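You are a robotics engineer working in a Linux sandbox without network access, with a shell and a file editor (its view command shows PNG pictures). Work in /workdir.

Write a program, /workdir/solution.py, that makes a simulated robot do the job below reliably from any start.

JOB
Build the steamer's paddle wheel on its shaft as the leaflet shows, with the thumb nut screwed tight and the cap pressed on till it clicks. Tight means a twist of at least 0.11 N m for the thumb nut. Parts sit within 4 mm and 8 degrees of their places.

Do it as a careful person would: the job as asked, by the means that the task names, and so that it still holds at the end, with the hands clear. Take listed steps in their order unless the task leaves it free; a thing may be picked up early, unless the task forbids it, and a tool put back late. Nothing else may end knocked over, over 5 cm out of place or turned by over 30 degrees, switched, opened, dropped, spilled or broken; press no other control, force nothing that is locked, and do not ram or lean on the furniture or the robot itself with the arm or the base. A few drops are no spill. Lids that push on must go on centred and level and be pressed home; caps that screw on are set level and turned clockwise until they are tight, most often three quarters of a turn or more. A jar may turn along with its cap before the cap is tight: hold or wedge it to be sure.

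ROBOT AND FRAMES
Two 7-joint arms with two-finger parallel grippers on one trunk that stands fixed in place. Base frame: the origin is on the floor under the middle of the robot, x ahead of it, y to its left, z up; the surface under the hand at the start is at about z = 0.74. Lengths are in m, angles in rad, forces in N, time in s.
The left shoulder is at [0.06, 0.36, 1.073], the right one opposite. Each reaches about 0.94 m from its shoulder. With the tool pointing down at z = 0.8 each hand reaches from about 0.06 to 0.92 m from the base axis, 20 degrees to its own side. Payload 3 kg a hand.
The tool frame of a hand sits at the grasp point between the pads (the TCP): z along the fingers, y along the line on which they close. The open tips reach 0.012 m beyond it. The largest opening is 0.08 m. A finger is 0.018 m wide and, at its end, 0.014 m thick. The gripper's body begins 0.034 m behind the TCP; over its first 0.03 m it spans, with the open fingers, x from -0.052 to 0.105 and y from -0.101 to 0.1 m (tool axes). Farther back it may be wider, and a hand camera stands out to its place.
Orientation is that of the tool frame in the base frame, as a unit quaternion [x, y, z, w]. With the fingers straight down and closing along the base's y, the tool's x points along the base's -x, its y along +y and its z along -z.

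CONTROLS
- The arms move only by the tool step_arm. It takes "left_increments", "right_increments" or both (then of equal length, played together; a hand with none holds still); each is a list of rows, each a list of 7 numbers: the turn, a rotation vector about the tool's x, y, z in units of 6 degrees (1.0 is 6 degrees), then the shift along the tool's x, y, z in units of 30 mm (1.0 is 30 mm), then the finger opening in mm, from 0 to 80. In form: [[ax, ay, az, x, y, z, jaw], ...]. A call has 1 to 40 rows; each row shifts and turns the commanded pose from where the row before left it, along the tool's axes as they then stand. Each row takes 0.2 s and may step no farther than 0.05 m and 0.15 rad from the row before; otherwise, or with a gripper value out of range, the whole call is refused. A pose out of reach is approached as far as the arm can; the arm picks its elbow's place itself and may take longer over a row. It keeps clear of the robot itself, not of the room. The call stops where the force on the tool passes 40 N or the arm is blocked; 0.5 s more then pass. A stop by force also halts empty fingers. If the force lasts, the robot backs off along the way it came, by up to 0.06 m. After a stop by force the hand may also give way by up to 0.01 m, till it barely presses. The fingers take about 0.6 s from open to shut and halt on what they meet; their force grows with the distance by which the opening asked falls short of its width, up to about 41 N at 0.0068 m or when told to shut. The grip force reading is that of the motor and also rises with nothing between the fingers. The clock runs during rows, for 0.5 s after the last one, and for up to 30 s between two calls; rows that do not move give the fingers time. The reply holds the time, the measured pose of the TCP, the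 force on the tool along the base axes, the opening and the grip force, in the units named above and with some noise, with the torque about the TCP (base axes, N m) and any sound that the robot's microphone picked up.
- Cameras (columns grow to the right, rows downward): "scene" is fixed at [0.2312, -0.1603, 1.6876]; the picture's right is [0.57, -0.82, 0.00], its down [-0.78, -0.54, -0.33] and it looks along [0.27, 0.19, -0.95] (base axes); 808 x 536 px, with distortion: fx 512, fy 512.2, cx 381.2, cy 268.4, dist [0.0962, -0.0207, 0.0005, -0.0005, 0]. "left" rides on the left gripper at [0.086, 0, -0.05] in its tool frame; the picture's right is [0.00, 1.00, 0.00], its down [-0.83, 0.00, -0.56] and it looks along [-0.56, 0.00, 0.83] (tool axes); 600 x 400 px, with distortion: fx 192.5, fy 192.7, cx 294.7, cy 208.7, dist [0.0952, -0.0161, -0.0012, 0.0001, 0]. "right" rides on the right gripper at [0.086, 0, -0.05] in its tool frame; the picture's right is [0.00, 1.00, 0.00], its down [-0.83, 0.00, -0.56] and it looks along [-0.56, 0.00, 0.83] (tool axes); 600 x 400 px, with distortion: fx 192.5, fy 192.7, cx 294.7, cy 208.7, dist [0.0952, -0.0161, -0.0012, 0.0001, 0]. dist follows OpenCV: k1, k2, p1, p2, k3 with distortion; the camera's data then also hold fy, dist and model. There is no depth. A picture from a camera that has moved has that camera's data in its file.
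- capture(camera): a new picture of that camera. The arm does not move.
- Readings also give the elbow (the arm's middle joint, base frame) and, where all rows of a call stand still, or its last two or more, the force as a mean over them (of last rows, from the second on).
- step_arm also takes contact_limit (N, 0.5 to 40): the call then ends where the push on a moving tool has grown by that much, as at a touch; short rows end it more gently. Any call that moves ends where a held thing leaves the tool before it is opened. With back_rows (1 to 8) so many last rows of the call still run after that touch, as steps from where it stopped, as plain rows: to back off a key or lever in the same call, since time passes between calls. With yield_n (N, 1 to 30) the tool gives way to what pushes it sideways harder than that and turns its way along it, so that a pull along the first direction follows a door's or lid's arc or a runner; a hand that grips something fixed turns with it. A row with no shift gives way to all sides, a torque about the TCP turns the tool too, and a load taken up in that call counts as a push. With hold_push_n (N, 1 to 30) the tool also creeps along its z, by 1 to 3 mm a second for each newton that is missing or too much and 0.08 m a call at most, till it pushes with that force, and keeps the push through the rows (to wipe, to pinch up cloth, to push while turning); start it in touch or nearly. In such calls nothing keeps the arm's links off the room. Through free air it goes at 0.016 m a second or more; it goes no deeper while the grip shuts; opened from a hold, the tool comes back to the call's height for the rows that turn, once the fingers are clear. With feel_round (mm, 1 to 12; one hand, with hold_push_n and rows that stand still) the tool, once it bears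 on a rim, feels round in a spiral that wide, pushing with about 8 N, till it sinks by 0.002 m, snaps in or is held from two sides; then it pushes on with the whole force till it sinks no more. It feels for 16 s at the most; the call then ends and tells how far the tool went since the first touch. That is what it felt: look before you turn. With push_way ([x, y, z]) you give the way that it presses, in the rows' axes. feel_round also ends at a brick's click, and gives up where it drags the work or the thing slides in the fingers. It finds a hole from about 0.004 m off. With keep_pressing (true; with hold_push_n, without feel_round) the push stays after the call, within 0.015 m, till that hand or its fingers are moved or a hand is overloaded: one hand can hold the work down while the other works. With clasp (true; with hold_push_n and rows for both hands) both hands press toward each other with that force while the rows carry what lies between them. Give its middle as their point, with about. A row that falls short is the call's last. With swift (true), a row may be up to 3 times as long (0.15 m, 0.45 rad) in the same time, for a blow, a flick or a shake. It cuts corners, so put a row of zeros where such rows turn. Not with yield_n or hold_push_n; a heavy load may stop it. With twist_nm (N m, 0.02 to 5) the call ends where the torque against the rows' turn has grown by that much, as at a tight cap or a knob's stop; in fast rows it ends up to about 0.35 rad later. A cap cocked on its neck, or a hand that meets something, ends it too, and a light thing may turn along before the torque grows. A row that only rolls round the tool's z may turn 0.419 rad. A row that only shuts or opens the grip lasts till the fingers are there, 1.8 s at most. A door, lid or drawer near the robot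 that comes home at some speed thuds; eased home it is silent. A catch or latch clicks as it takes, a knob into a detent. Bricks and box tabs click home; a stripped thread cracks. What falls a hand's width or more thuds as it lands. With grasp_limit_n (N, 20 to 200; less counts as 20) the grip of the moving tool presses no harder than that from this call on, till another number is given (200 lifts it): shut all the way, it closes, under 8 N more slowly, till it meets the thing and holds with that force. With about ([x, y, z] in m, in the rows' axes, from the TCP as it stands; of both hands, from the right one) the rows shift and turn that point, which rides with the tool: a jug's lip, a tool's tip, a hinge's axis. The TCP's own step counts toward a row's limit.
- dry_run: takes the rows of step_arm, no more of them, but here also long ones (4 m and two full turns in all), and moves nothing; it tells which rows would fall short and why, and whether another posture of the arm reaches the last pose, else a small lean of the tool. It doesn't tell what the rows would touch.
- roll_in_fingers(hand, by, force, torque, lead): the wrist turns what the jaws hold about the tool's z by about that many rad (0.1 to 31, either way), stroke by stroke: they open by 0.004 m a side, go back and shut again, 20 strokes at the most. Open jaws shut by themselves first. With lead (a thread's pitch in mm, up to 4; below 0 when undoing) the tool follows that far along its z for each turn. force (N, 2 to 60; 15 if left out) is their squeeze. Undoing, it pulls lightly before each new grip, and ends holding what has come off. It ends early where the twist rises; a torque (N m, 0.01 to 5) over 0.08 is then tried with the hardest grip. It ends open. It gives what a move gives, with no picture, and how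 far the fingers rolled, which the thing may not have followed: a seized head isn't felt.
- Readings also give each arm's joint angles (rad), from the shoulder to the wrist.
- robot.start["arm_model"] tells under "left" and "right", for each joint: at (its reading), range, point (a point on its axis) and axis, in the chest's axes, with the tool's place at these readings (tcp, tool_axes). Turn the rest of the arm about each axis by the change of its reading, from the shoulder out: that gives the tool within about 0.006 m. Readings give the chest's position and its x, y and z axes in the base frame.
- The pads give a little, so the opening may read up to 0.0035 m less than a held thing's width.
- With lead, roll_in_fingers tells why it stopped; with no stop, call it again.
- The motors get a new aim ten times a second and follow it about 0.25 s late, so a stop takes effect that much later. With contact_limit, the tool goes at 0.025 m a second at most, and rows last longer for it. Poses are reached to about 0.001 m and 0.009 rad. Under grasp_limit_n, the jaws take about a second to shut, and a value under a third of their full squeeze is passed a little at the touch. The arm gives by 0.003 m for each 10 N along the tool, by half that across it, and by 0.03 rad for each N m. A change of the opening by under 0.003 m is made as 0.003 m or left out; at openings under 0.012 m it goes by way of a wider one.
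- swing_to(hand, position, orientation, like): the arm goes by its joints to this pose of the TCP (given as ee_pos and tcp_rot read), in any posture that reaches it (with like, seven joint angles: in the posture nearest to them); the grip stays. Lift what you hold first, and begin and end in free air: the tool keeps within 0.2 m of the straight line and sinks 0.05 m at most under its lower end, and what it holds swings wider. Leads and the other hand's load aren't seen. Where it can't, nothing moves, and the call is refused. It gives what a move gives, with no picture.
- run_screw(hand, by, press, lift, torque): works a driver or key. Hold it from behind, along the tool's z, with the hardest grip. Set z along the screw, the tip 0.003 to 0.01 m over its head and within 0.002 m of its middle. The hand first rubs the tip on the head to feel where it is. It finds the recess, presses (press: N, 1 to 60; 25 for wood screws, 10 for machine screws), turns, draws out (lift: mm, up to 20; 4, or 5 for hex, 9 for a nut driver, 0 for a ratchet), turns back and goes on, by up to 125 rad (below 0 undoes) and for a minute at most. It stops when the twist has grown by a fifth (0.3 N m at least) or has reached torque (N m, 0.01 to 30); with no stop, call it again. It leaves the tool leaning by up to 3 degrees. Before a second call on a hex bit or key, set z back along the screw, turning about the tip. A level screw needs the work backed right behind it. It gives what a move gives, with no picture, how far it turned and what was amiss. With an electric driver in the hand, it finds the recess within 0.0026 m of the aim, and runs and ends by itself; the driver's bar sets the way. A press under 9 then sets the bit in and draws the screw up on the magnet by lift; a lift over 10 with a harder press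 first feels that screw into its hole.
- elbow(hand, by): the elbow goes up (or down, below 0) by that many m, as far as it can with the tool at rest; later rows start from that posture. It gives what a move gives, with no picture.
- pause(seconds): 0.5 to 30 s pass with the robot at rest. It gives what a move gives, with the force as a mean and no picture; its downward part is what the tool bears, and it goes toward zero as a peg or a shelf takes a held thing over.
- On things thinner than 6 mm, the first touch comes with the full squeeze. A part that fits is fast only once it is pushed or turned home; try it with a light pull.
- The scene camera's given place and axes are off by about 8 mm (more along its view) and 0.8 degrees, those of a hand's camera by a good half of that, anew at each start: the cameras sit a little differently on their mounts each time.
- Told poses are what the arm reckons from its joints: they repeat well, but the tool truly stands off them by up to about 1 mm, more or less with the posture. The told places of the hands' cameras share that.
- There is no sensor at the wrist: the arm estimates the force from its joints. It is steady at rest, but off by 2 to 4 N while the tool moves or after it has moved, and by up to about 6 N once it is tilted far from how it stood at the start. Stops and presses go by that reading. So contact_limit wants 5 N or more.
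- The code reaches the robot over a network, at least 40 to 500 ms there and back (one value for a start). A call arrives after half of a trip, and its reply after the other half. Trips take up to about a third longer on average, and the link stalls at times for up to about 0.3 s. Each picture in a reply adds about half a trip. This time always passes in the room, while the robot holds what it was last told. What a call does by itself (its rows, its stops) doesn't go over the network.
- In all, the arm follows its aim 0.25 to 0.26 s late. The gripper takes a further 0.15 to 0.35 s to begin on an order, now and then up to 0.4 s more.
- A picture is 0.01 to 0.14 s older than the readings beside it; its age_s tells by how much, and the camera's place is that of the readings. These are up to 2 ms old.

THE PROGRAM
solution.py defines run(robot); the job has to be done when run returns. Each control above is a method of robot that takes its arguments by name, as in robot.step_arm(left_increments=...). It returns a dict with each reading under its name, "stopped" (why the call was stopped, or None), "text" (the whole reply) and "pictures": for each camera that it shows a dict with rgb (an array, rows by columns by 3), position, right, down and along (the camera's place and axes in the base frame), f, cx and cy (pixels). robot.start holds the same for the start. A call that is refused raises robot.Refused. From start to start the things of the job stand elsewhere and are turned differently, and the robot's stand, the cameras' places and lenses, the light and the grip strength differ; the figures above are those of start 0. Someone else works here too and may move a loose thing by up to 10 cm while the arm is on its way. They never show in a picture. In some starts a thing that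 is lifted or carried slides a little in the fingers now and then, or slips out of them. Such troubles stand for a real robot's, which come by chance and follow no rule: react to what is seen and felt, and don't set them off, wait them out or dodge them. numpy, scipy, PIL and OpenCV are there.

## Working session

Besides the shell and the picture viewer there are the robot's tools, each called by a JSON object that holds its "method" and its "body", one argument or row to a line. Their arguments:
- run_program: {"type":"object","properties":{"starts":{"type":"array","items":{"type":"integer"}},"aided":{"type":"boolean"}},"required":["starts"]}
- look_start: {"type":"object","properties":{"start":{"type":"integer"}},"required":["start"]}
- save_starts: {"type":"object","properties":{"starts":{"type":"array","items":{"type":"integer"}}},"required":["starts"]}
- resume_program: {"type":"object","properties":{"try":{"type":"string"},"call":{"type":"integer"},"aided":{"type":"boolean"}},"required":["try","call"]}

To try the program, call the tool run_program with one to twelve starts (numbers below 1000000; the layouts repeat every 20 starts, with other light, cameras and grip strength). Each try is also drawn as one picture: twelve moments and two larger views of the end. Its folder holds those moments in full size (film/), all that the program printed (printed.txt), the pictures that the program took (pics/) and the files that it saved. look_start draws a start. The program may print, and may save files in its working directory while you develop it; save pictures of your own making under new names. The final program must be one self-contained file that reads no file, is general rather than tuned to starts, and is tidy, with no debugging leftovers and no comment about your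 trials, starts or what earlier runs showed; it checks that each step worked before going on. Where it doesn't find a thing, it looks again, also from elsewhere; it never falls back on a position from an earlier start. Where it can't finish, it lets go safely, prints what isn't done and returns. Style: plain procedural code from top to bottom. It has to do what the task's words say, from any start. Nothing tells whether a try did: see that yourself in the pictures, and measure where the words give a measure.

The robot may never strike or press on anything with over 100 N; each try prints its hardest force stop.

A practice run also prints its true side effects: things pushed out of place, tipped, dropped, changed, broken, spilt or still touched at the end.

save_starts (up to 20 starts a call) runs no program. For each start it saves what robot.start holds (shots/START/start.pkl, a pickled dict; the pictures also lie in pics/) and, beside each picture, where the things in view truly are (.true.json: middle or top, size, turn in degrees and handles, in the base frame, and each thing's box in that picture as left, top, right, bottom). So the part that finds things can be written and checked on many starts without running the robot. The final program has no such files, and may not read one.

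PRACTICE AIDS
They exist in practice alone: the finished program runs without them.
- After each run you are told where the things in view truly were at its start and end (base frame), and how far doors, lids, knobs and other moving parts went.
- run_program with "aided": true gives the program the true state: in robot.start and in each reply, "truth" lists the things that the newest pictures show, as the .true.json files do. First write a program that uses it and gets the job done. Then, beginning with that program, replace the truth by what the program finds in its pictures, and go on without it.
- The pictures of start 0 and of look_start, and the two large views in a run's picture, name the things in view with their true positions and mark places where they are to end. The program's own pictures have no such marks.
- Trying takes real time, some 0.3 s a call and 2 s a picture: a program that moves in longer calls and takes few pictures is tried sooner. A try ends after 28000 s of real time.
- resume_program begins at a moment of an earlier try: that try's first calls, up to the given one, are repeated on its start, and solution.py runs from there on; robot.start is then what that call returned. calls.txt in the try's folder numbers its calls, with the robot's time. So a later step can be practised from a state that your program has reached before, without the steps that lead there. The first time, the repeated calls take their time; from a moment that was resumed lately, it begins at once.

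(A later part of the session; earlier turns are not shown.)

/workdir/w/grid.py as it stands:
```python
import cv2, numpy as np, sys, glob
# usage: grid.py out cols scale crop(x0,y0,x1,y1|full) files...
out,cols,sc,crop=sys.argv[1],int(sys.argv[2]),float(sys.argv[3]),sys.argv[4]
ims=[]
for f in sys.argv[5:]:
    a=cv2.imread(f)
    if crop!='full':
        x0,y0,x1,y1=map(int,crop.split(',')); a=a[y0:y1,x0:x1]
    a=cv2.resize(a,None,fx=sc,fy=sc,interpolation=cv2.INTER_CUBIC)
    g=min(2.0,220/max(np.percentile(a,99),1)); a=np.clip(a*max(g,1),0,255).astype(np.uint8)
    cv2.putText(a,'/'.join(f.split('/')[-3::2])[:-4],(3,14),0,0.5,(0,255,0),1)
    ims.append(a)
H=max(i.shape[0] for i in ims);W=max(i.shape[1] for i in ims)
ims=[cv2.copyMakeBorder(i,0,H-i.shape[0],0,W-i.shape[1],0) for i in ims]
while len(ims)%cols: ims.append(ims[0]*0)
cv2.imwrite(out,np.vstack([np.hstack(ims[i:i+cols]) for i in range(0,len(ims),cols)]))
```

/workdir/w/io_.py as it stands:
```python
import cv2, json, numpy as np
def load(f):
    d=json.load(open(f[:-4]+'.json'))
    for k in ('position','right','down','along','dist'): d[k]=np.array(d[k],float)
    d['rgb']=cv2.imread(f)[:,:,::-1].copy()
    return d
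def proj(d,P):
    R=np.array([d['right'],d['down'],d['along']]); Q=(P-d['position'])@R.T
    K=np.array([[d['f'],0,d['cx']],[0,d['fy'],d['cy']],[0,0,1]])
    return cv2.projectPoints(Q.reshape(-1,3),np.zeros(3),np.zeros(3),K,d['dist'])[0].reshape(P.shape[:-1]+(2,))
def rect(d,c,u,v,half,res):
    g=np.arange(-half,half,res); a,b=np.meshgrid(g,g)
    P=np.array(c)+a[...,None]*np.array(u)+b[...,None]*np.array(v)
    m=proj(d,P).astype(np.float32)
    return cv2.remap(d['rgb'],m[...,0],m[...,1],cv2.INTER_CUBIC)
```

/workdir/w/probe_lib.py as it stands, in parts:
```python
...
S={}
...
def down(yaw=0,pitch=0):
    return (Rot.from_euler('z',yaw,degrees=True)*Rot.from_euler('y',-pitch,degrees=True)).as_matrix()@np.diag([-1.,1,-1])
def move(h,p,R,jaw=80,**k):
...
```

View /workdir/w/a.png

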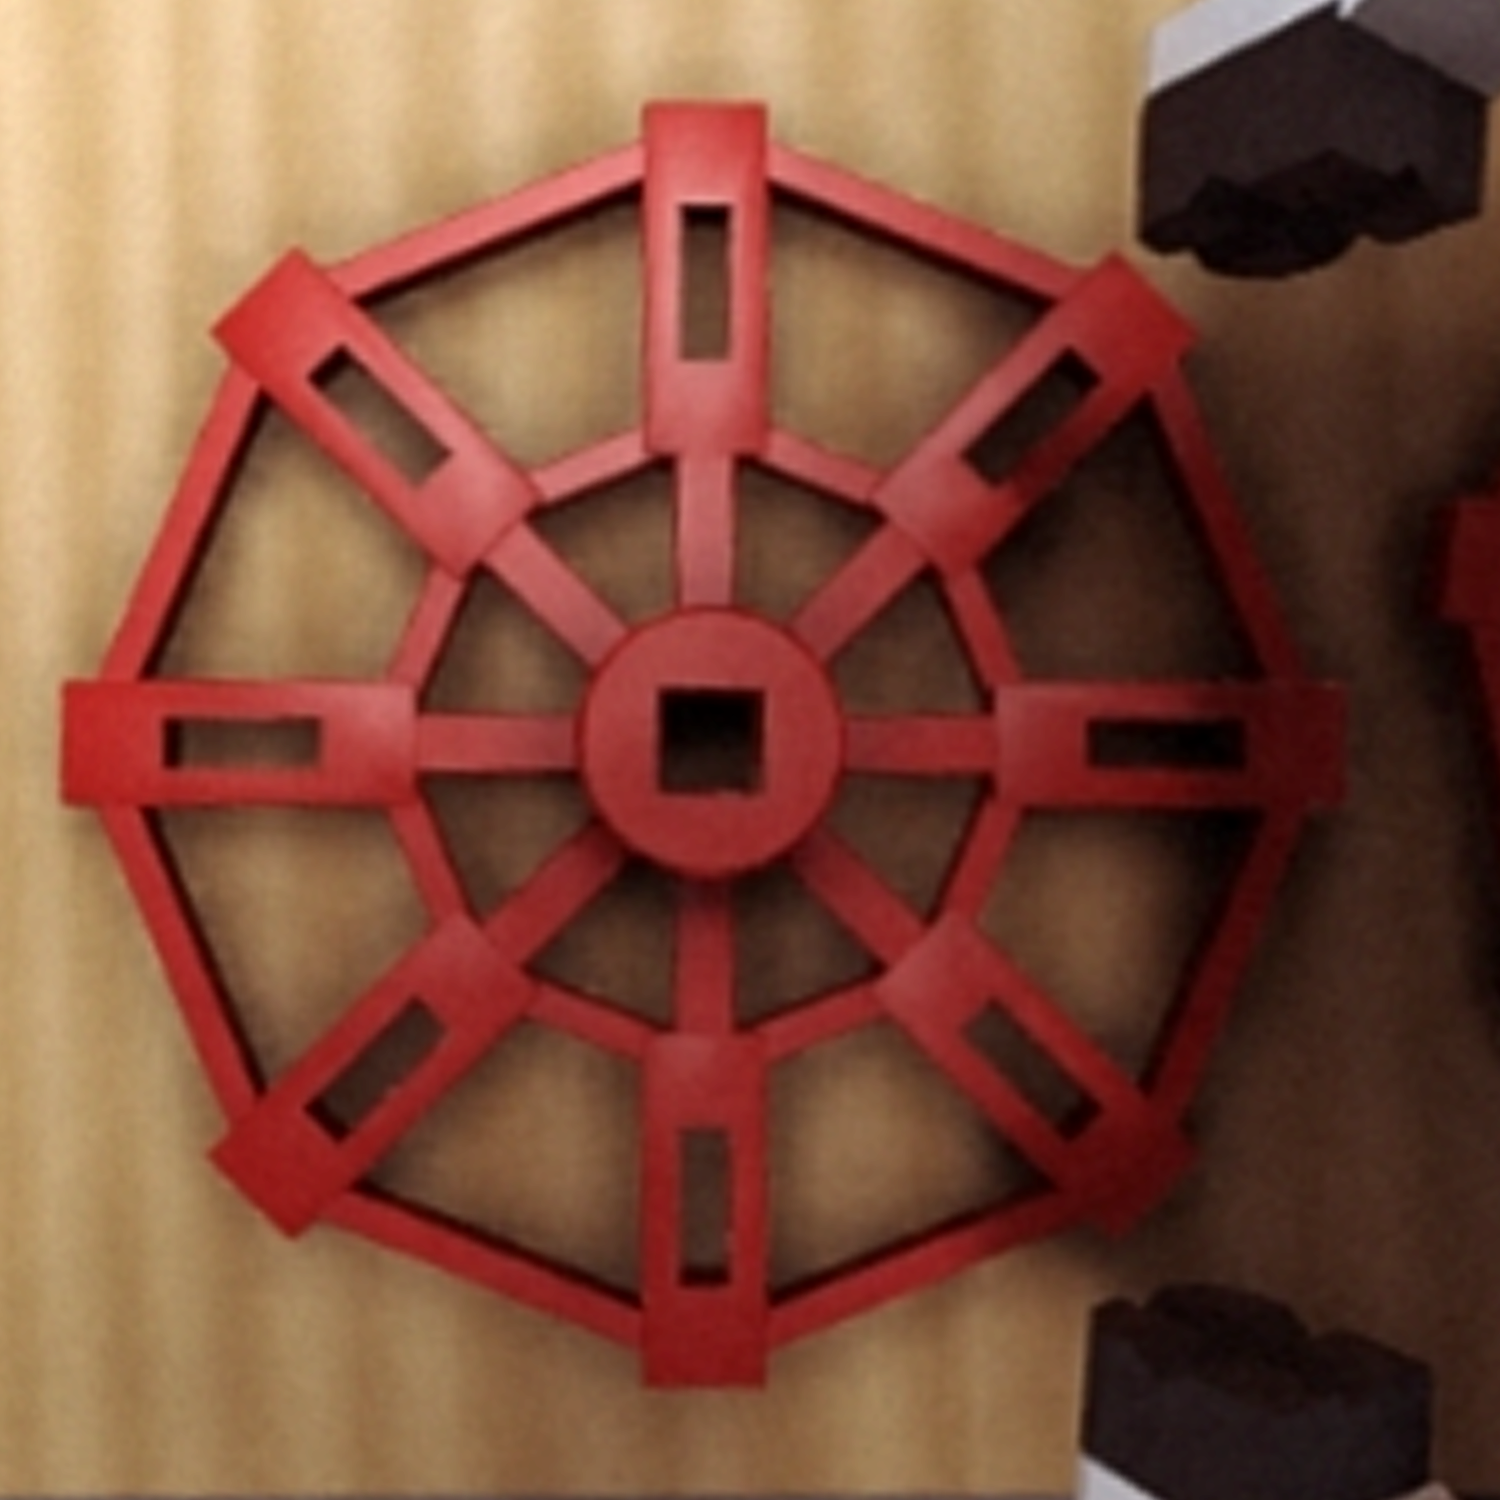

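```bash
cd /workdir; cat > w/p1_geom.py <<'E'
import cv2
import numpy as np
from scipy.spatial import cKDTree
from scipy.spatial.transform import Rotation

MM = 0.001
DEG = np.pi / 180


# ---------------------------------------------------------------- poses

def frame(p=(0, 0, 0), yaw=0.0):
    """An upright pose as a 4 x 4 matrix."""
    pose = np.eye(4)
    pose[:2, :2] = [[np.cos(yaw), -np.sin(yaw)], [np.sin(yaw), np.cos(yaw)]]
    pose[:3, 3] = p
    return pose


def twist(v):
    """The pose that shifts by v[:3] and turns by the rotation vector v[3:]."""
    pose = frame(v[:3])
    pose[:3, :3] = Rotation.from_rotvec(v[3:]).as_matrix()
    return pose


def untwist(pose):
    return np.r_[pose[:3, 3], Rotation.from_matrix(pose[:3, :3]).as_rotvec()]


def inv(pose):
    return np.linalg.inv(pose)


def apply(pose, points):
    return np.asarray(points) @ pose[:3, :3].T + pose[:3, 3]


def yaw_of(pose):
    return np.arctan2(pose[1, 0], pose[0, 0])


def tilt_of(pose):
    return np.arccos(np.clip(pose[2, 2], -1, 1))


def wrap(angle, period=2 * np.pi):
    return (angle + period / 2) % period - period / 2


def unit(v):
    return v / np.maximum(np.linalg.norm(v, axis=-1, keepdims=True), 1e-12)


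# ---------------------------------------------------------------- shapes of the parts (mm)

def prism(low, z0, z1, high=None, smooth=False):
    """A convex solid between two counter-clockwise outlines: its face planes and its edges."""
    a = np.c_[low, np.full(len(low), z0)] * MM
    b = np.c_[low if high is None else high, np.full(len(low), z1)] * MM
    side = unit(np.cross(np.roll(a, -1, 0) - a, b - a))
    up = np.array([0, 0, 1.0])
    planes = np.vstack([np.c_[side, -(side * a).sum(1)], [*up, -z1 * MM], [*-up, z0 * MM]])
    edges = []
    for i in range(len(a)):
        j = (i + 1) % len(a)
        edges += [(b[i], b[j], up, side[i], False), (a[i], a[j], -up, side[i], False),
                  (a[i], b[i], side[i - 1], side[i], smooth)]
    return {"planes": planes, "edges": edges}


def oblong(x0, x1, y0, y1, yaw=0.0):
    return np.array([[x0, y0], [x1, y0], [x1, y1], [x0, y1]]) @ frame(yaw=yaw)[:2, :2].T


def circle(radius, count=32):
    angles = np.arange(count) * 2 * np.pi / count
    return radius * (1 + 3.3 / count ** 2) * np.c_[np.cos(angles), np.sin(angles)]


def box(x0, x1, y0, y1, z0, z1, yaw=0.0):
    return prism(oblong(x0, x1, y0, y1, yaw), z0, z1)


def drum(radius, z0, z1, top_radius=None):
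    return prism(circle(radius), z0, z1, circle(top_radius or radius), smooth=True)


def mouth(outline, z):
    """The edges of a hole in a top face."""
    a = np.c_[outline, np.full(len(outline), z)] * MM
    up = np.array([0, 0, 1.0])
    return [(p, q, up, unit(np.cross(up, q - p)), False) for p, q in zip(a, np.roll(a, -1, 0))]


def shape(solids, holes=(), step=1.0):
    """A union of convex solids, with points strung along the edges that are not buried in it."""
    rows = []
    for p, q, n1, n2, smooth in [e for s in solids for e in s["edges"]] + list(holes):
        count = max(1, round(np.linalg.norm(q - p) / (step * MM)))
        for t in (np.arange(count) + 0.5) / count:
            rows.append(np.r_[p + t * (q - p), unit(q - p), n1, n2, smooth, np.linalg.norm(q - p) / count])
    rows = np.array(rows)
    model = {"planes": np.vstack([s["planes"] for s in solids]),
             "first": np.cumsum([0] + [len(s["planes"]) for s in solids[:-1]])}
    keep = np.ones(len(rows), bool)
    if len(solids) > 1:
        p, n1, n2 = rows[:, :3], rows[:, 6:9], rows[:, 9:12]
        own = np.arange(len(rows)) < len(rows) - sum(
            max(1, round(np.linalg.norm(e[1] - e[0]) / (step * MM))) for e in holes)
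        cos = (n1 * n2).sum(1, keepdims=True)
        for way in (unit(n1 + n2), unit(n1 - cos * n2) - 0.3 * n2, unit(n2 - cos * n1) - 0.3 * n1):
            depth = (p + 5e-5 * way) @ model["planes"][:, :3].T + model["planes"][:, 3]
            buried = (np.maximum.reduceat(depth, model["first"], 1) < 0).any(1)
            keep &= ~(buried & own & (rows[:, 12] == 0))
    rows = rows[keep]
    model.update(point=rows[:, :3], along=rows[:, 3:6], n1=rows[:, 6:9], n2=rows[:, 9:12],
                 smooth=rows[:, 12] > 0, span=rows[:, 13], hole=np.zeros(len(rows), bool))
    if len(solids) > 1:
        model["hole"] = ~own[keep]
    return model
E
cat > w/p2_fit.py <<'E'


# ---------------------------------------------------------------- cameras and the fitting of shapes

MOUNT = {}


def make_view(hand, picture, tool=None, gap=0.08):
    """A picture with its camera's told pose, its lens, and the pose of the tool that carries it."""
    told = frame(picture["position"])
    axes = np.array([picture["right"], picture["down"], picture["along"]], float).T
    told[:3, :3] = Rotation.from_matrix(axes).as_matrix()
    rgb = np.asarray(picture["rgb"])
    lens = np.array([[picture["f"], 0, picture["cx"]], [0, picture["fy"], picture["cy"]], [0, 0, 1.0]])
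    return {"hand": hand, "told": told, "lens": lens, "dist": np.array(picture["dist"], float), "rgb": rgb,
            "smooth": cv2.GaussianBlur(rgb.astype(np.float32), (0, 0), 0.5), "tool": tool, "gap": gap,
            "slack": np.eye(4), "bias": 0.0}


def camera_of(view):
    return view["told"] @ MOUNT.get(view["hand"], np.eye(4)) @ view["slack"]


def project(view, points):
    """Pixels of points that are given in the camera's frame."""
    k1, k2, p1, p2 = view["dist"][:4]
    depth = np.maximum(points[..., 2], 1e-4)
    x, y = points[..., 0] / depth, points[..., 1] / depth
    rr = x * x + y * y
    near = np.minimum(rr, 3.5)
    gain = 1 + k1 * near + k2 * near * near
    u = x * gain + 2 * p1 * x * y + p2 * (near + 2 * x * x)
    v = y * gain + 2 * p2 * x * y + p1 * (near + 2 * y * y)
    lens = view["lens"]
    return np.stack([lens[0, 0] * u + lens[0, 2], lens[1, 1] * v + lens[1, 2]], -1)


def pixels(view, points):
    return project(view, apply(inv(camera_of(view)), points))


def sample(image, uv):
    flat = uv.reshape(-1, 2).astype(np.float32)
    count = len(flat)
    flat = np.vstack([flat, np.zeros((-count % 1024, 2), np.float32)]).reshape(-1, 1024, 2)
    values = cv2.remap(image, flat, None, cv2.INTER_CUBIC, borderMode=cv2.BORDER_REPLICATE)
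    return values.reshape(flat.shape[0] * 1024, -1)[:count].reshape(uv.shape[:-1] + (-1,))


def hidden(model, pose, eye, points, margin=-1e-4):
    """Which points the shape, grown by the margin, hides from the eye."""
    back = inv(pose)
    normals, offsets = model["planes"][:, :3].astype(np.float32), (model["planes"][:, 3] - margin).astype(np.float32)
    at_point = apply(back, points).astype(np.float32) @ normals.T + offsets
    at_eye = normals @ apply(back, eye).astype(np.float32) + offsets
    with np.errstate(divide="ignore", invalid="ignore"):
        cut = at_point / (at_point - at_eye)
    enter = np.where(at_point > 0, np.where(at_eye > 0, 2, cut), 0)
    leave = np.where((at_eye > 0) & (at_point <= 0), cut, 1)
    return (np.maximum.reduceat(enter, model["first"], 1) < np.minimum.reduceat(leave, model["first"], 1)).any(1)


def hand_blocks(view):
    """The fingers and the body of the camera's own hand, as things that hide others."""
    if view["tool"] is None:
        return []
    half = view["gap"] / 2
    return [(SHAPES["finger"], view["tool"] @ frame(yaw=turn) @ frame((0, half, 0))) for turn in (0, np.pi)] + [
        (SHAPES["palm"], view["tool"])]


def item(kind, pose, free=(5, 5, 0, 0, 0, 0), hand=None):
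    """A part at a pose, in the base frame or in a hand's; free tells how well that is known (mm and degrees)."""
    return {"kind": kind, "pose": pose.copy(), "hand": hand,
            "free": np.maximum(np.array(free, float), 1e-4) * np.repeat([MM, DEG], 3)}


def placed(thing, view):
    return view["tool"] @ thing["pose"] if thing["hand"] else thing["pose"]


def visible_edges(view, things, blocks=(), margin=1.5 * MM, apart=2.0):
    """The edge points of the things that the view shows clear of other edges."""
    camera = camera_of(view)
    eye, back = camera[:3, 3], inv(camera)
    height, width = view["rgb"].shape[:2]
    poses = [placed(t, view) for t in things]
    found = []
    for number, (thing, pose) in enumerate(zip(things, poses)):
        model = SHAPES[thing["kind"]]
        sight = unit(apply(inv(pose), eye) - model["point"])
        face1, face2 = (model["n1"] * sight).sum(1), (model["n2"] * sight).sum(1)
        shown = np.where(model["smooth"], (face1 > 0) != (face2 > 0), (face1 > 0) | (face2 > 0))
        index = np.flatnonzero(np.where(model["hole"], face1 > 0.15, shown))
        local = apply(back @ pose, model["point"][index])
        uv = project(view, local)
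        inside = (local[:, 2] > 0.02) & (uv > 8).all(1) & (uv < [width - 9, height - 9]).all(1)
        index = index[inside]
        for other, other_pose in zip(things, poses):
            if len(index):
                index = index[~hidden(SHAPES[other["kind"]], other_pose, eye, apply(pose, model["point"][index]))]
        for block, block_pose in list(blocks) + hand_blocks(view):
            if len(index):
                index = index[~hidden(block, block_pose, eye, apply(pose, model["point"][index]), margin)]
        point = model["point"][index]
        uv = project(view, apply(back @ pose, point))
        run = project(view, apply(back @ pose, point + model["along"][index] * model["span"][index, None])) - uv
        found.append((np.full(len(index), number), point, uv, unit(run) @ [[0, 1], [-1, 0]],
                      np.linalg.norm(run, axis=1)))
    owner, point, uv, normal, length = (np.concatenate(c) for c in zip(*found))
    keep = np.ones(len(uv), bool)
    if apart and len(uv):
        run = normal @ [[0, -1], [1, 0]] * length[:, None]
        tree = cKDTree(np.vstack([uv, uv + run / 3, uv - run / 3]))
        for offset in np.r_[np.arange(1.0, apart + 0.01, 0.5), -np.arange(1.0, apart + 0.01, 0.5)]:
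            keep &= tree.query(uv + offset * normal)[0] > 0.5
    return {"owner": owner[keep], "point": point[keep], "uv": uv[keep], "normal": normal[keep],
            "length": np.minimum(length[keep], 2.5)}


def find_edges(view, edges, reach):
    """For each edge point the picture's edge nearby: its pixel, its contrast and its side of brightness."""
    steps = np.arange(-reach - 1, reach + 1.01, 0.5)
    normal = edges["normal"]
    line = edges["uv"][:, None] + steps[:, None] * normal[:, None]
    along = normal @ [[0, -1], [1, 0]]
    colour = sum(sample(view["smooth"], line + s * along[:, None]) for s in (-0.8, 0, 0.8)) / 3
    change = colour[:, 2:] - colour[:, :-2]
    slope = np.linalg.norm(change, axis=2)
    peak = (slope[:, 1:-1] >= slope[:, :-2]) & (slope[:, 1:-1] > slope[:, 2:])
    liking = peak * slope[:, 1:-1] * np.exp(-(steps[2:-2] / reach) ** 2)
    rows, best = np.arange(len(slope)), liking.argmax(1) + 1
    before, top, after = slope[rows, best - 1], slope[rows, best], slope[rows, best + 1]
    offset = steps[best + 1] + 0.25 * np.clip((after - before) / np.maximum(2 * top - before - after, 1e-6), -1, 1)
    contrast = top * (liking.max(1) > 0)
    return edges["uv"] + offset[:, None] * normal, contrast, np.sign(change[rows, best].sum(1))


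def fit(views, things, blocks=(), reaches=(4, 2.5, 1.5, 1.5), mount=None, slack=(0.25, 0.04)):
    """Moves the things till their edges lie on those in the pictures, by robust least squares.

    With mount (mm, degrees) the cameras' seats are adjusted too; slack is each view's own error.
    Each thing gets a "match", the share of its visible edges that the pictures bear out.
    """
    hands = sorted({v["hand"] for v in views})
    at_mount = 6 * len(things)
    at_view = at_mount + 6 * len(hands)
    scale = np.repeat([MM, DEG], 3)
    spread = np.concatenate(
        [t["free"] for t in things] + [np.repeat(mount or (1e-4, 1e-4), 3) * scale] * len(hands)
        + [np.r_[np.repeat(slack if len(views) > 1 else (1e-4, 1e-4), 3) * scale, 0.3]] * len(views))
    moved = np.zeros(len(spread))
    for view in views:
        view["slack"] = np.eye(4)
    for reach in reaches:
        seen = [visible_edges(v, things, blocks, margin=(mount or (1.5,))[0] * MM) for v in views]
        pairs = [(n, v, e, *find_edges(v, e, reach)) for n, (v, e) in enumerate(zip(views, seen)) if len(e["uv"])]
        for _ in range(4):
            system, pull = np.diag(spread ** -2), -moved / spread ** 2
            good, total = np.zeros(len(things)), np.zeros(len(things))
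            for number, view, edges, target, contrast, side in pairs:
                back = inv(camera_of(view))
                to_camera = np.array([back @ placed(t, view) for t in things])[edges["owner"]]
                local = np.einsum("nij,nj->ni", to_camera[:, :3, :3], edges["point"]) + to_camera[:, :3, 3]
                uv, normal = project(view, local), edges["normal"]
                rate = np.stack([((project(view, local + d) - uv) * normal).sum(1) for d in np.eye(3) * 1e-6], 1) / 1e-6
                miss = ((target - uv) * normal).sum(1) - view["bias"] * side
                weight = edges["length"] * np.clip((contrast - 2) / 8, 0, 1) / (1 + (miss / (0.25 * reach)) ** 2)
                slopes = np.zeros((len(uv), len(spread)))
                own = np.einsum("nij,ni->nj", to_camera[:, :3, :3], rate)
                columns = 6 * edges["owner"][:, None] + np.arange(6)
                slopes[np.arange(len(uv))[:, None], columns] = np.c_[own, np.cross(edges["point"], own)]
                by_camera = -np.c_[rate, np.cross(local, rate)]
                first = at_mount + 6 * hands.index(view["hand"])
                slopes[:, first:first + 6] = by_camera
                slopes[:, at_view + 7 * number:at_view + 7 * number + 7] = np.c_[by_camera, side]
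                system += slopes.T @ (slopes * weight[:, None])
                pull += slopes.T @ (weight * miss)
                np.add.at(total, edges["owner"], edges["length"])
                np.add.at(good, edges["owner"], edges["length"] * (contrast > 4) * (np.abs(miss) < 0.6))
            change = spread * np.linalg.solve(system * np.outer(spread, spread), pull * spread)
            moved += change
            for n, thing in enumerate(things):
                thing["pose"] = thing["pose"] @ twist(change[6 * n:6 * n + 6])
            for n, hand in enumerate(hands):
                MOUNT[hand] = MOUNT.get(hand, np.eye(4)) @ twist(change[at_mount + 6 * n:at_mount + 6 * n + 6])
            for n, view in enumerate(views):
                view["slack"] = view["slack"] @ twist(change[at_view + 7 * n:at_view + 7 * n + 6])
                view["bias"] += change[at_view + 7 * n + 6]
    doubt = spread * np.sqrt(np.diag(np.linalg.inv(system * np.outer(spread, spread))))
    for n, thing in enumerate(things):
        thing.update(match=good[n] / max(total[n], 1), seen=total[n], doubt=doubt[6 * n:6 * n + 6])
E
cat > w/vis.py <<'E'
import sys,os; sys.path.insert(0,'/workdir/w')
exec(open('/workdir/w/p1_geom.py').read()); exec(open('/workdir/w/p2_fit.py').read())
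from io_ import load
SHAPES={}
D=dict(r_in=30.3,r_out=67,sw=6.3,s0=39.7,s1=56.3,slw=2.8,ph=6,bh=5,ob=57.7,obw=2,ib=29.5,ibw=1.7,tw=2.8,hub=12.5,hole=5.2,bz=0,
       base=45,bt=10,sh=10,sht=22,sq=5,sqt=117,th=4,top=157,
       pw=17,pt=2.5,tl=8,tabh=6,ch=1,chz=1.5)
def rim(D):
    s=[drum(D['hub'],0,18)]
    for k in range(8):
        a=k*np.pi/4; b=a+np.pi/8; t=np.tan(np.pi/8)
        s+=[box(D['r_in'],D['s0'],-D['sw'],D['sw'],0,D['ph'],a),box(D['s1'],D['r_out'],-D['sw'],D['sw'],0,D['ph'],a),
            box(D['r_in'],D['r_out'],D['slw'],D['sw'],0,D['ph'],a),box(D['r_in'],D['r_out'],-D['sw'],-D['slw'],0,D['ph'],a),
            box(11,D['r_in']+1,-D['tw'],D['tw'],D['bz'],D['bh'],a),
            box(D['ob']-D['obw'],D['ob']+D['obw'],-D['ob']*t+2,D['ob']*t-2,D['bz'],D['bh'],b),
            box(D['ib']-D['ibw'],D['ib']+D['ibw'],-D['ib']*t+4,D['ib']*t-4,D['bz'],D['bh'],b)]
    h=D['hole']
    return shape(s,mouth(oblong(-h,h,-h,h),18),1.5)
def stand(D):
    q=D['sq']
    return shape([drum(D['base'],0,D['bt']),drum(D['sh'],D['bt'],D['sht']),box(-q,q,-q,q,D['sht'],D['sqt']),drum(D['th'],D['sqt'],D['top'])])
def paddle(D):
    w,t,l,h,c,cz=D['pw'],D['pt'],D['tl'],D['tabh'],D['ch'],D['chz']
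    return shape([box(-w,w,-t,t,h,72-h),box(-l,l,-t,t,cz,72-cz),prism(oblong(-l,l,-t,t),72-cz,72,oblong(-l+c,l-c,-t+c,t-c)),
                  prism(oblong(-l+c,l-c,-t+c,t-c),0,cz,oblong(-l,l,-t,t))])
SHAPES['rim']=rim(D); SHAPES['stand']=stand(D); SHAPES['paddle']=paddle(D)
SHAPES['finger']=shape([box(-9,9,0,14,-8,12),prism(oblong(-11,11,0,27),-36,0,oblong(-9,9,0,16))],step=3)
SHAPES['palm']=shape([box(-32,32,-102,102,-110,-34)],step=20)
CAM=frame((0.086,0,-0.05)); CAM[:3,:3]=Rotation.from_matrix(np.array([[0,1,0],[-0.8272,0,-0.562],[-0.562,0,0.8272]]).T).as_matrix()
def lv(f,gap=0.08):
    hand=f.split('_')[-1][:-4]
    v=make_view(hand,load(f),None,gap); v['tool']=v['told']@inv(CAM); v['file']=f
    return v
def draw(v,things,blocks=(),sc=3,crop=None,apart=2.0,pad=15):
    e=visible_edges(v,things,blocks,apart=apart)
    im=v['rgb'][:,:,::-1]; g=min(2.5,220/np.percentile(im,99)); im=np.clip(im*max(g,1),0,255).astype(np.uint8)
    if crop is None:
        if len(e['uv']): crop=np.r_[np.maximum(e['uv'].min(0)-pad,0),e['uv'].max(0)+pad].astype(int)
        else: crop=(0,0,600,400)
    x0,y0,x1,y1=crop
    if sc>50: sc=sc/max(x1-x0,y1-y0)
    im=cv2.resize(im[y0:y1,x0:x1],None,fx=sc,fy=sc,interpolation=cv2.INTER_CUBIC)
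    for u in e['uv']:
        cv2.circle(im,tuple(np.round(((u-[x0,y0]+0.5)*sc-0.5)*16).astype(int)),12,(0,255,0),-1,cv2.LINE_AA,4)
    cv2.putText(im,v.get('file','')[-14:-4],(3,14),0,0.5,(255,255,0),1)
    return im
def tile(ims,cols,out='/workdir/w/a.png'):
    H=max(i.shape[0] for i in ims);W=max(i.shape[1] for i in ims)
    ims=[cv2.copyMakeBorder(i,0,H-i.shape[0],0,W-i.shape[1],0) for i in ims]
    while len(ims)%cols: ims.append(ims[0]*0)
    cv2.imwrite(out,np.vstack([np.hstack(ims[i:i+cols]) for i in range(0,len(ims),cols)]))
def show(t): 
    u=untwist(t['pose']); return f"{t['kind']} {np.round(u[:3]*1000,2)} yaw {yaw_of(t['pose'])/DEG:.2f} tilt {tilt_of(t['pose'])/DEG:.2f} match {t['match']:.2f} n {t['seen']:.0f} doubt {np.round(t['doubt']/np.repeat([MM,DEG],3),2)}"
def sm(T): return np.round(untwist(T)/np.repeat([MM,DEG],3),2)
np.set_printoptions(suppress=True,linewidth=200)
E
cat > w/t1.py <<'E'
from vis import *
import time,glob
F=sorted(glob.glob('runs/004_start0/pics/*_left.png'))[1:]
V=[lv(f) for f in F]
MOUNT['left']=inv(CAM)@twist([-0.0045*-1,0,-0.005,0,0,0])@CAM
T=[item('rim',frame((.465,.251,.749),-93*DEG),(5,5,0,0,0,3)),item('rim',frame((.608,.236,.749),-83*DEG),(5,5,0,0,0,3))]
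t=time.time()
fit(V[:4],T,reaches=(8,6,4,2.5,1.5,1.5),mount=(5,0.5))
print(time.time()-t,sm(CAM@MOUNT['left']@inv(CAM)))
for x in T: print(show(x))
for v in V[:4]: print(sm(v['slack']),v['bias'])
tile([draw(v,T,sc=3,crop=(170,80,440,310)) for v in V[:4]],2)
E
python3 w/t1.py
```

```text
1.1748976707458496 [-5.98  1.5  -7.35  0.13  0.98 -0.24]
rim [470.91 251.64 749.  ] yaw -92.60 tilt 0.00 match 0.46 n 9308 doubt [2.88 0.54 0.   0.   0.   0.1 ]
rim [610.64 237.03 749.  ] yaw -82.64 tilt 0.00 match 0.66 n 7489 doubt [2.86 0.64 0.   0.   0.   0.1 ]
[-0.23  0.31 -0.63 -0.07 -0.02 -0.  ] -0.033079536053254935
[-0.07  1.93 -0.07 -0.11 -0.    0.01] 0.06899987094146472
[ 0.26 -1.07  0.44  0.13  0.04 -0.01] 0.1072929984142707
[ 0.05 -1.14  0.27  0.05 -0.01  0.01] -0.05177906989474692
```

View /workdir/w/a.png

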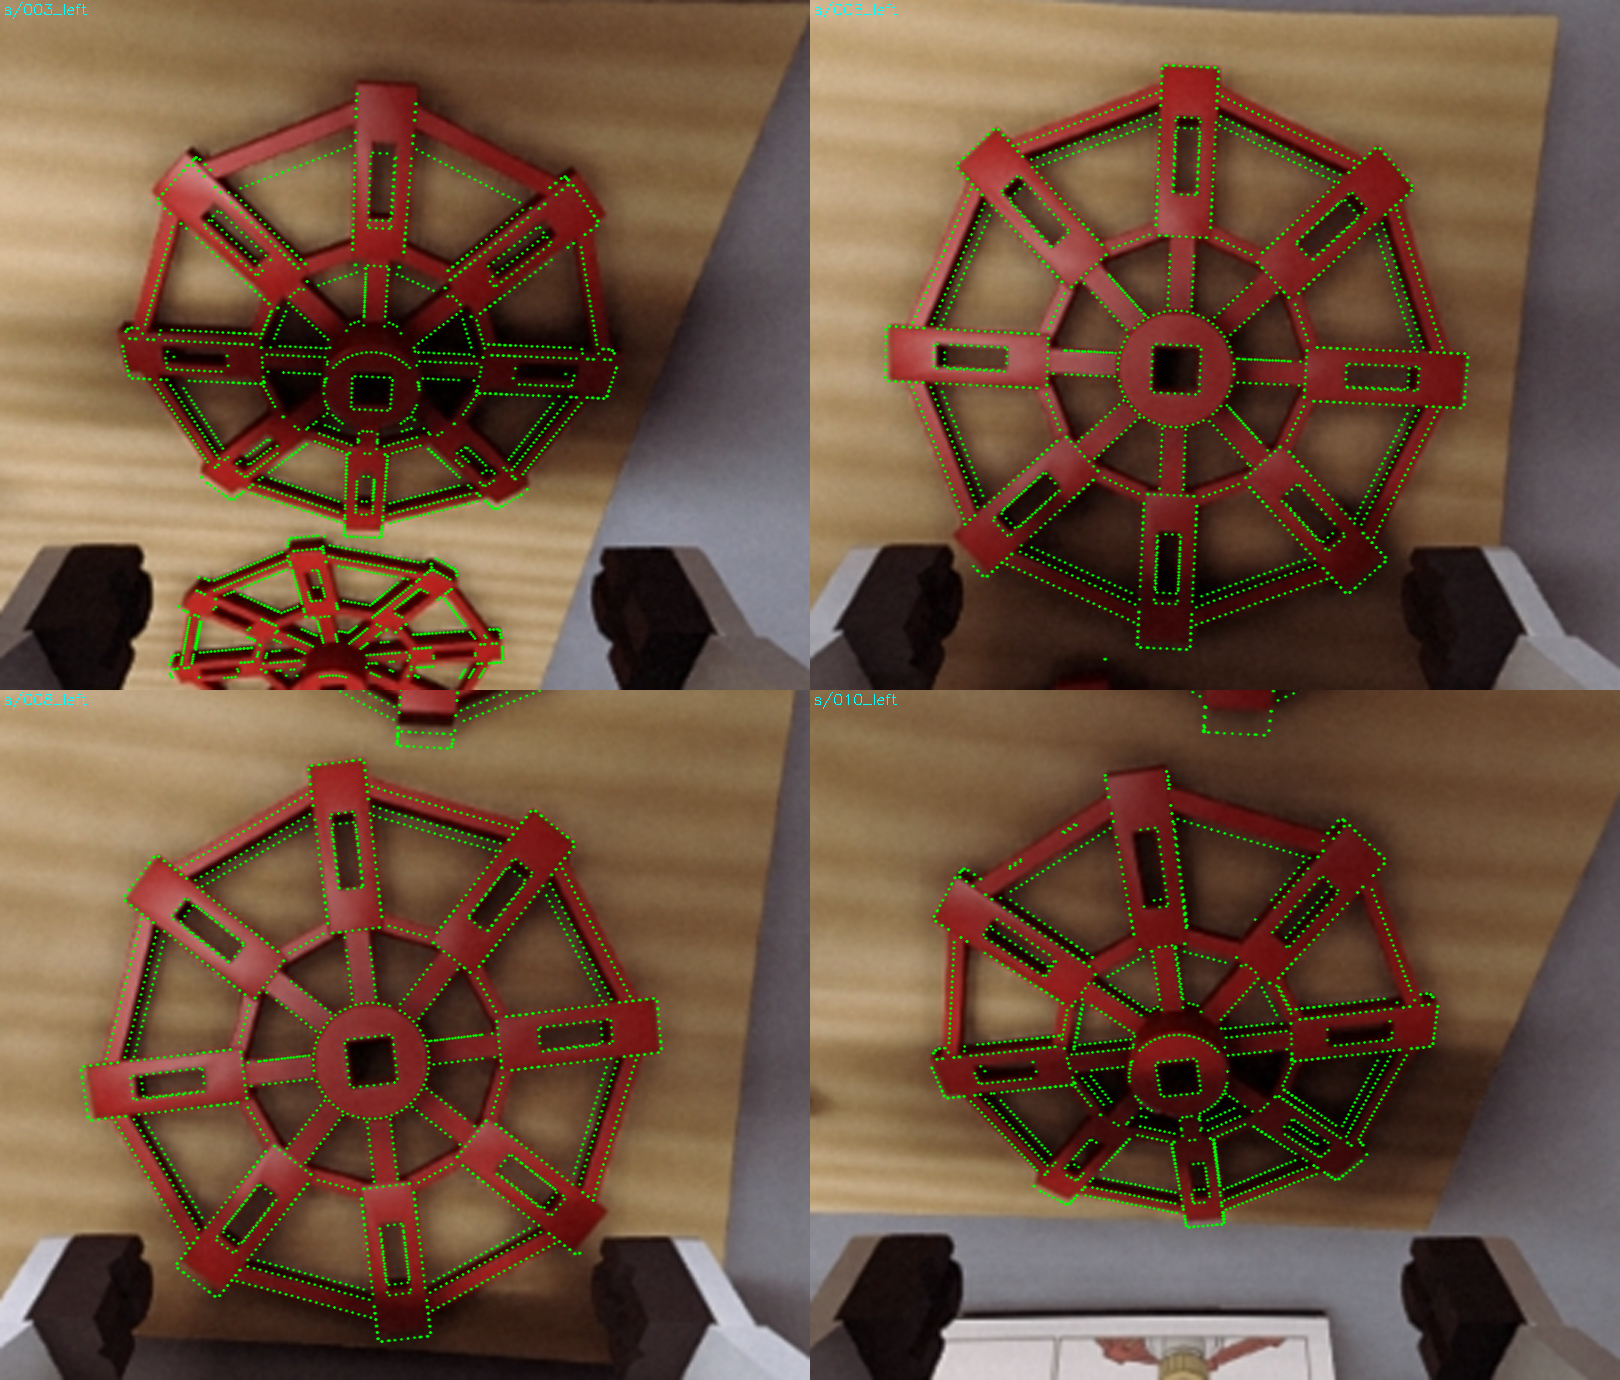

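```bash
cd /workdir; cat >> w/p2_fit.py <<'E'


def span(half, step):
    count = int(half / step + 0.5)
    return np.arange(-count, count + 1) * step


def search(views, thing, x=(0,), y=(0,), z=(0,), yaw=(0,), blocks=(), blur=0.8):
    """Tries a grid of shifts (mm) and turns (degrees) and leaves the thing where the pictures' edges agree most."""
    shifts = np.stack(np.meshgrid(x, y, z), -1).reshape(-1, 3) * MM
    scores = np.zeros((len(yaw), len(shifts)))
    for view in views:
        gx, gy = (cv2.Sobel(view["smooth"], -1, *d, scale=0.125) for d in ((1, 0), (0, 1)))
        tensor = cv2.GaussianBlur(np.dstack([(gx * gx).sum(2), (gx * gy).sum(2), (gy * gy).sum(2)]), (0, 0), blur)
        for row, turn in enumerate(yaw):
            turned = dict(thing, pose=thing["pose"] @ frame(yaw=turn * DEG))
            edges = visible_edges(view, [turned], blocks, apart=0)
            if len(edges["uv"]) < 10:
                continue
            pick = np.unique(np.linspace(0, len(edges["uv"]) - 1, 350).astype(int))
            points = apply(frame(yaw=turn * DEG), edges["point"][pick]) + shifts[:, None]
            uv = project(view, apply(inv(camera_of(view)) @ placed(thing, view), points))
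            xx, xy, yy = np.moveaxis(sample(tensor, uv), -1, 0)
            nx, ny = edges["normal"][pick].T
            across = np.sqrt(np.maximum(xx * nx * nx + 2 * xy * nx * ny + yy * ny * ny, 0))
            along = np.sqrt(np.maximum(xx + yy - across ** 2, 0))
            length = edges["length"][pick]
            scores[row] += ((across - along) / (across + along + 8)) @ length / length.sum()
    row, column = np.unravel_index(scores.argmax(), scores.shape)
    thing["pose"] = thing["pose"] @ frame(shifts[column], yaw[row] * DEG)
    return scores.max() / len(views)
E
cat w/probe_lib.py > solution.py; cat >> solution.py <<'E'
def run(robot):
    S['robot']=robot; S['r']=robot.start
    def c(h,p,d,yaw,pitch,jaw=80,lift=0):
        R=down(yaw,pitch); al=R@np.array([-0.562,0,0.827])
        p=np.array(p)-al*d-R@np.array([0.086,0,-0.05])
        if lift:
            q,R0=pose(h); move(h,[q[0],q[1],lift],R0,jaw); move(h,[p[0],p[1],lift],R,jaw)
        move(h,p,R,jaw,contact_limit=None) if False else move(h,p,R,jaw)
        r=robot.capture(camera=h)
    # start 3
    move('right',[0.45,-0.5,1.05],down())
    rim=[0.547,0.192,0.755]
    for yaw,pitch,d in ((0,0,.14),(0,-30,.125),(70,0,.14),(-70,0,.14),(-140,0,.14),(-140,-25,.13),(-60,25,.16),(0,20,.15)):
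        c('left',rim,d,yaw,pitch)
    st=[0.569,-0.021,0.85]
    c('left',st,0.16,0,10,lift=0.98)
    c('left',st,0.16,-40,10)
    c('left',st,0.16,-80,10)
    c('left',st,0.16,-110,10)
    c('left',[0.569,-0.021,0.9],0.125,-60,-15)
    c('left',[0.569,-0.021,0.87],0.135,-70,40)
    c('left',[0.569,-0.021,0.78],0.21,-70,35)
    c('left',[0.503,0.073,0.757],0.125,-70,15,lift=0.98)
    c('left',[0.503,0.073,0.757],0.125,-110,-10)
    c('left',[0.739,0.055,0.757],0.125,-20,10,lift=0.98)
    c('left',[0.739,0.055,0.757],0.125,-50,-20)
    c('left',[0.652,-0.026,0.757],0.125,-90,10,lift=0.98)
    c('left',[0.751,-0.071,0.757],0.125,-90,0)
    c('left',[0.708,-0.092,0.78],0.135,-90,10)
    q,R0=pose('left'); move('left',[q[0],q[1],1.0],R0)
    move('left',[0.45,0.4,1.05],down(-30))
    pd=[0.535,-0.298,0.80]
    for yaw,pitch,d in ((0,0,.15),(0,30,.14),(45,10,.15),(90,10,.15),(90,-25,.14),(150,0,.15),(-45,10,.15)):
        c('right',pd,d,yaw,pitch)
    for j in (40,20,5):
        move('right',[0.5,-0.3,0.95],down(),jaw=j); move('right',[0.5,-0.3,0.95],down(),jaw=j); robot.capture(camera='right')
E
```

```text
(no output)
```

{"method": "run_program", "body": {
  "starts": [3],
  "aided": true
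}}

```text
start 3: the program ran to its end; ended at 106 s after 78 calls; force stops 2, the hardest at 44 N; side effects: none; picture: runs/007_start3/film.png
truly, at the start (base frame, m): wheel shaft stand middle [0.569, -0.021, 0.827], turned 83.0 degrees; wheel rim middle [0.547, 0.192, 0.758], turned -90.0 degrees; wheel rim middle [0.701, 0.197, 0.758], turned -6.0 degrees; spacer sleeve middle [0.708, -0.092, 0.773], turned -114.0 degrees; paddle board middle [0.535, -0.226, 0.787], turned -90.0 degrees; paddle board middle [0.595, -0.226, 0.787], turned -90.0 degrees; paddle board middle [0.655, -0.226, 0.787], turned -90.0 degrees; paddle board middle [0.715, -0.226, 0.787], turned -90.0 degrees; paddle board middle [0.535, -0.298, 0.787], turned -90.0 degrees; paddle board middle [0.595, -0.298, 0.787], turned -90.0 degrees; paddle board middle [0.655, -0.298, 0.787], turned -90.0 degrees; paddle board middle [0.715, -0.298, 0.787], turned -90.0 degrees; belt pulley middle [0.739, 0.055, 0.755], turned -14.0 degrees; thrust collar middle [0.751, -0.071, 0.754], turned -29.0 degrees; thumb nut middle [0.652, -0.026, 0.756], turned -105.0 degrees; shaft cap middle [0.503, 0.073, 0.757], turned 127.0 degrees
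truly, at the end (base frame, m): wheel shaft stand middle [0.57, -0.019, 0.827], turned 80.0 degrees; wheel rim middle [0.547, 0.192, 0.758], turned -90.0 degrees; wheel rim middle [0.701, 0.197, 0.758], turned -6.0 degrees; spacer sleeve middle [0.708, -0.092, 0.773], turned -114.0 degrees; paddle board middle [0.535, -0.226, 0.787], turned -90.0 degrees; paddle board middle [0.595, -0.226, 0.787], turned -90.0 degrees; paddle board middle [0.655, -0.226, 0.787], turned -90.0 degrees; paddle board middle [0.715, -0.226, 0.787], turned -90.0 degrees; paddle board middle [0.535, -0.298, 0.787], turned -90.0 degrees; paddle board middle [0.595, -0.298, 0.787], turned -90.0 degrees; paddle board middle [0.655, -0.298, 0.787], turned -90.0 degrees; paddle board middle [0.715, -0.298, 0.787], turned -90.0 degrees; belt pulley middle [0.739, 0.055, 0.755], turned -14.0 degrees; thrust collar middle [0.751, -0.071, 0.754], turned -29.0 degrees; thumb nut middle [0.652, -0.026, 0.756], turned -105.0 degrees; shaft cap middle [0.503, 0.073, 0.757], turned 127.0 degrees
e [] 2.81
move 5 err [ 0.5 -0.5  0.3] [0.28 0.02 0.21] None [] 2.45
move 9 err [-0.8  0.  -0.2] [-0.17 -0.06  0.26] None [] 3.23
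move 9 err [0.9 0.2 0.1] [-0.12 -0.03 -0.5 ] None [] 3.42
move 3 err [-0.8  0.5  0.5] [-0.12  0.12 -0.06] None [] 1.97
move 3 err [-0.1 -0.6 -0.3] [0. 0. 0.] None [] 1.84
move 3 err [ 0.1 -0.3 -0.1] [ 0.12 -0.38  0.11] None [] 1.76
move 5 err [-1.2  0.2 -0.3] [0.36 0.17 0.12] None [] 3.17
move 7 err [0.5 0.9 0.6] [-0.6   0.04  0.2 ] None [] 5.15
move 5 err [-0.1 -1.9 -0.1] [ 0.47  0.34 -0.12] None [] 3.96
move 14 err [ 0.6 -0.5  0.5] [-0.01 -0.25 -0.22] None [] 5.11
move 5 err [-0.1  0.   0. ] [ 0.07 -0.15  0.35] None [] 2.43
move 7 err [-6.7  7.   3.1] [-5.01 -7.04  8.4 ] None [] 2.7
move 5 err [ -1.6   1.2 -46. ] [-0.11  0.04  0.01] None [] 2.45
move 8 err [-0.7 -0.4 -0.6] [ 0.02 -0.09 -0.07] None [] 3.09
move 5 err [ 0.2  0.  61.1] [ 0.02  0.4  -0.12] stopped in row 5 (left hand): the force on the tool passed its limit at 40 N (the readings are from after the stop); the commanded pose is now the measured one [] 4.32
move 4 err [-68.6  34.   63.2] [-6.82  4.54 -0.16] stopped in row 3 (left hand): the force on the tool passed its limit at 44 N (the readings are from after the stop); the commanded pose is now the measured one [] 4.56
move 2 err [2.7 1.8 2.5] [-0.31 -1.7   0.15] None [] 1.7
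move 4 err [ 0.4 -0.4  0. ] [0. 0. 0.] None [] 2.1
move 14 err [ 49.4 -91.9 -11.8] [ -1.33  -1.43 -11.58] stopped in row 13 (left hand): the arm was blocked; the commanded pose is now the measured one [] 4.67
move 8 err [-0.   1.2  0.6] [0. 0. 0.] None [] 3.66
move 5 err [-0.   0.1  0.3] [ 0.08 -0.13  0.14] None [] 2.91
move 8 err [-13.2   6.   -8.2] [  5.34 -13.36 -30.79] stopped in row 3 (left hand): the arm was blocked (forearm on something outside); the commanded pose is now the measured one [] 2.3
move 12 err [ 0.8  0.4 -0. ] [ 0.06 -0.01  0.08] None [] 4.83
move 6 err [ 0.  -0.   0.4] [-0.07 -0.29 -0.18] None [] 2.91
move 10 err [ 0.4 -0.1 -0.7] [0.06 0.22 0.2 ] None [] 3.72
move 24 err [ 1.9 -2.1 -0.1] [  3.13  -2.28 -43.72] None [] 5.76
move 13 err [ 29.    7.8 -77.1] [ -3.69  -8.9  -88.84] None [] 1.8
move 13 err [ 29.1   7.8 -77.1] [ -3.69  -8.9  -88.84] None [] 2.09
move 13 err [ 29.1   7.5 -77.2] [ -3.81  -8.9  -88.84] None [] 1.76
move 13 err [ 29.1   7.5 -77.2] [ -3.81  -8.9  -88.84] None [] 1.31
move 13 err [ 28.8   7.7 -76.9] [ -3.81  -8.9  -88.84] None [] 1.45
move 13 err [ 28.8   7.7 -76.9] [ -3.81  -8.9  -88.84] None [] 1.16
```

```bash
cd /workdir; D=$(ls -d runs/* | tail -1); F=($(ls $D/pics/*.png | tail -n +4)); echo ${F[@]}; python3 w/grid.py w/a.png 6 1 150,70,450,370 ${F[@]}
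```

```text
runs/007_start3/pics/003_left.png runs/007_start3/pics/006_left.png runs/007_start3/pics/008_left.png runs/007_start3/pics/011_left.png runs/007_start3/pics/013_left.png runs/007_start3/pics/016_left.png runs/007_start3/pics/018_left.png runs/007_start3/pics/021_left.png runs/007_start3/pics/026_left.png runs/007_start3/pics/028_left.png runs/007_start3/pics/030_left.png runs/007_start3/pics/033_left.png runs/007_start3/pics/035_left.png runs/007_start3/pics/038_left.png runs/007_start3/pics/040_left.png runs/007_start3/pics/045_left.png runs/007_start3/pics/047_left.png runs/007_start3/pics/053_left.png runs/007_start3/pics/055_left.png runs/007_start3/pics/060_left.png runs/007_start3/pics/062_left.png runs/007_start3/pics/064_left.png runs/007_start3/pics/070_right.png runs/007_start3/pics/072_right.png runs/007_start3/pics/074_right.png runs/007_start3/pics/077_right.png runs/007_start3/pics/079_right.png runs/007_start3/pics/082_right.png runs/007_start3/pics/084_right.png runs/007_start3/pics/088_right.png runs/007_start3/pics/091_right.png runs/007_start3/pics/094_right.png
```

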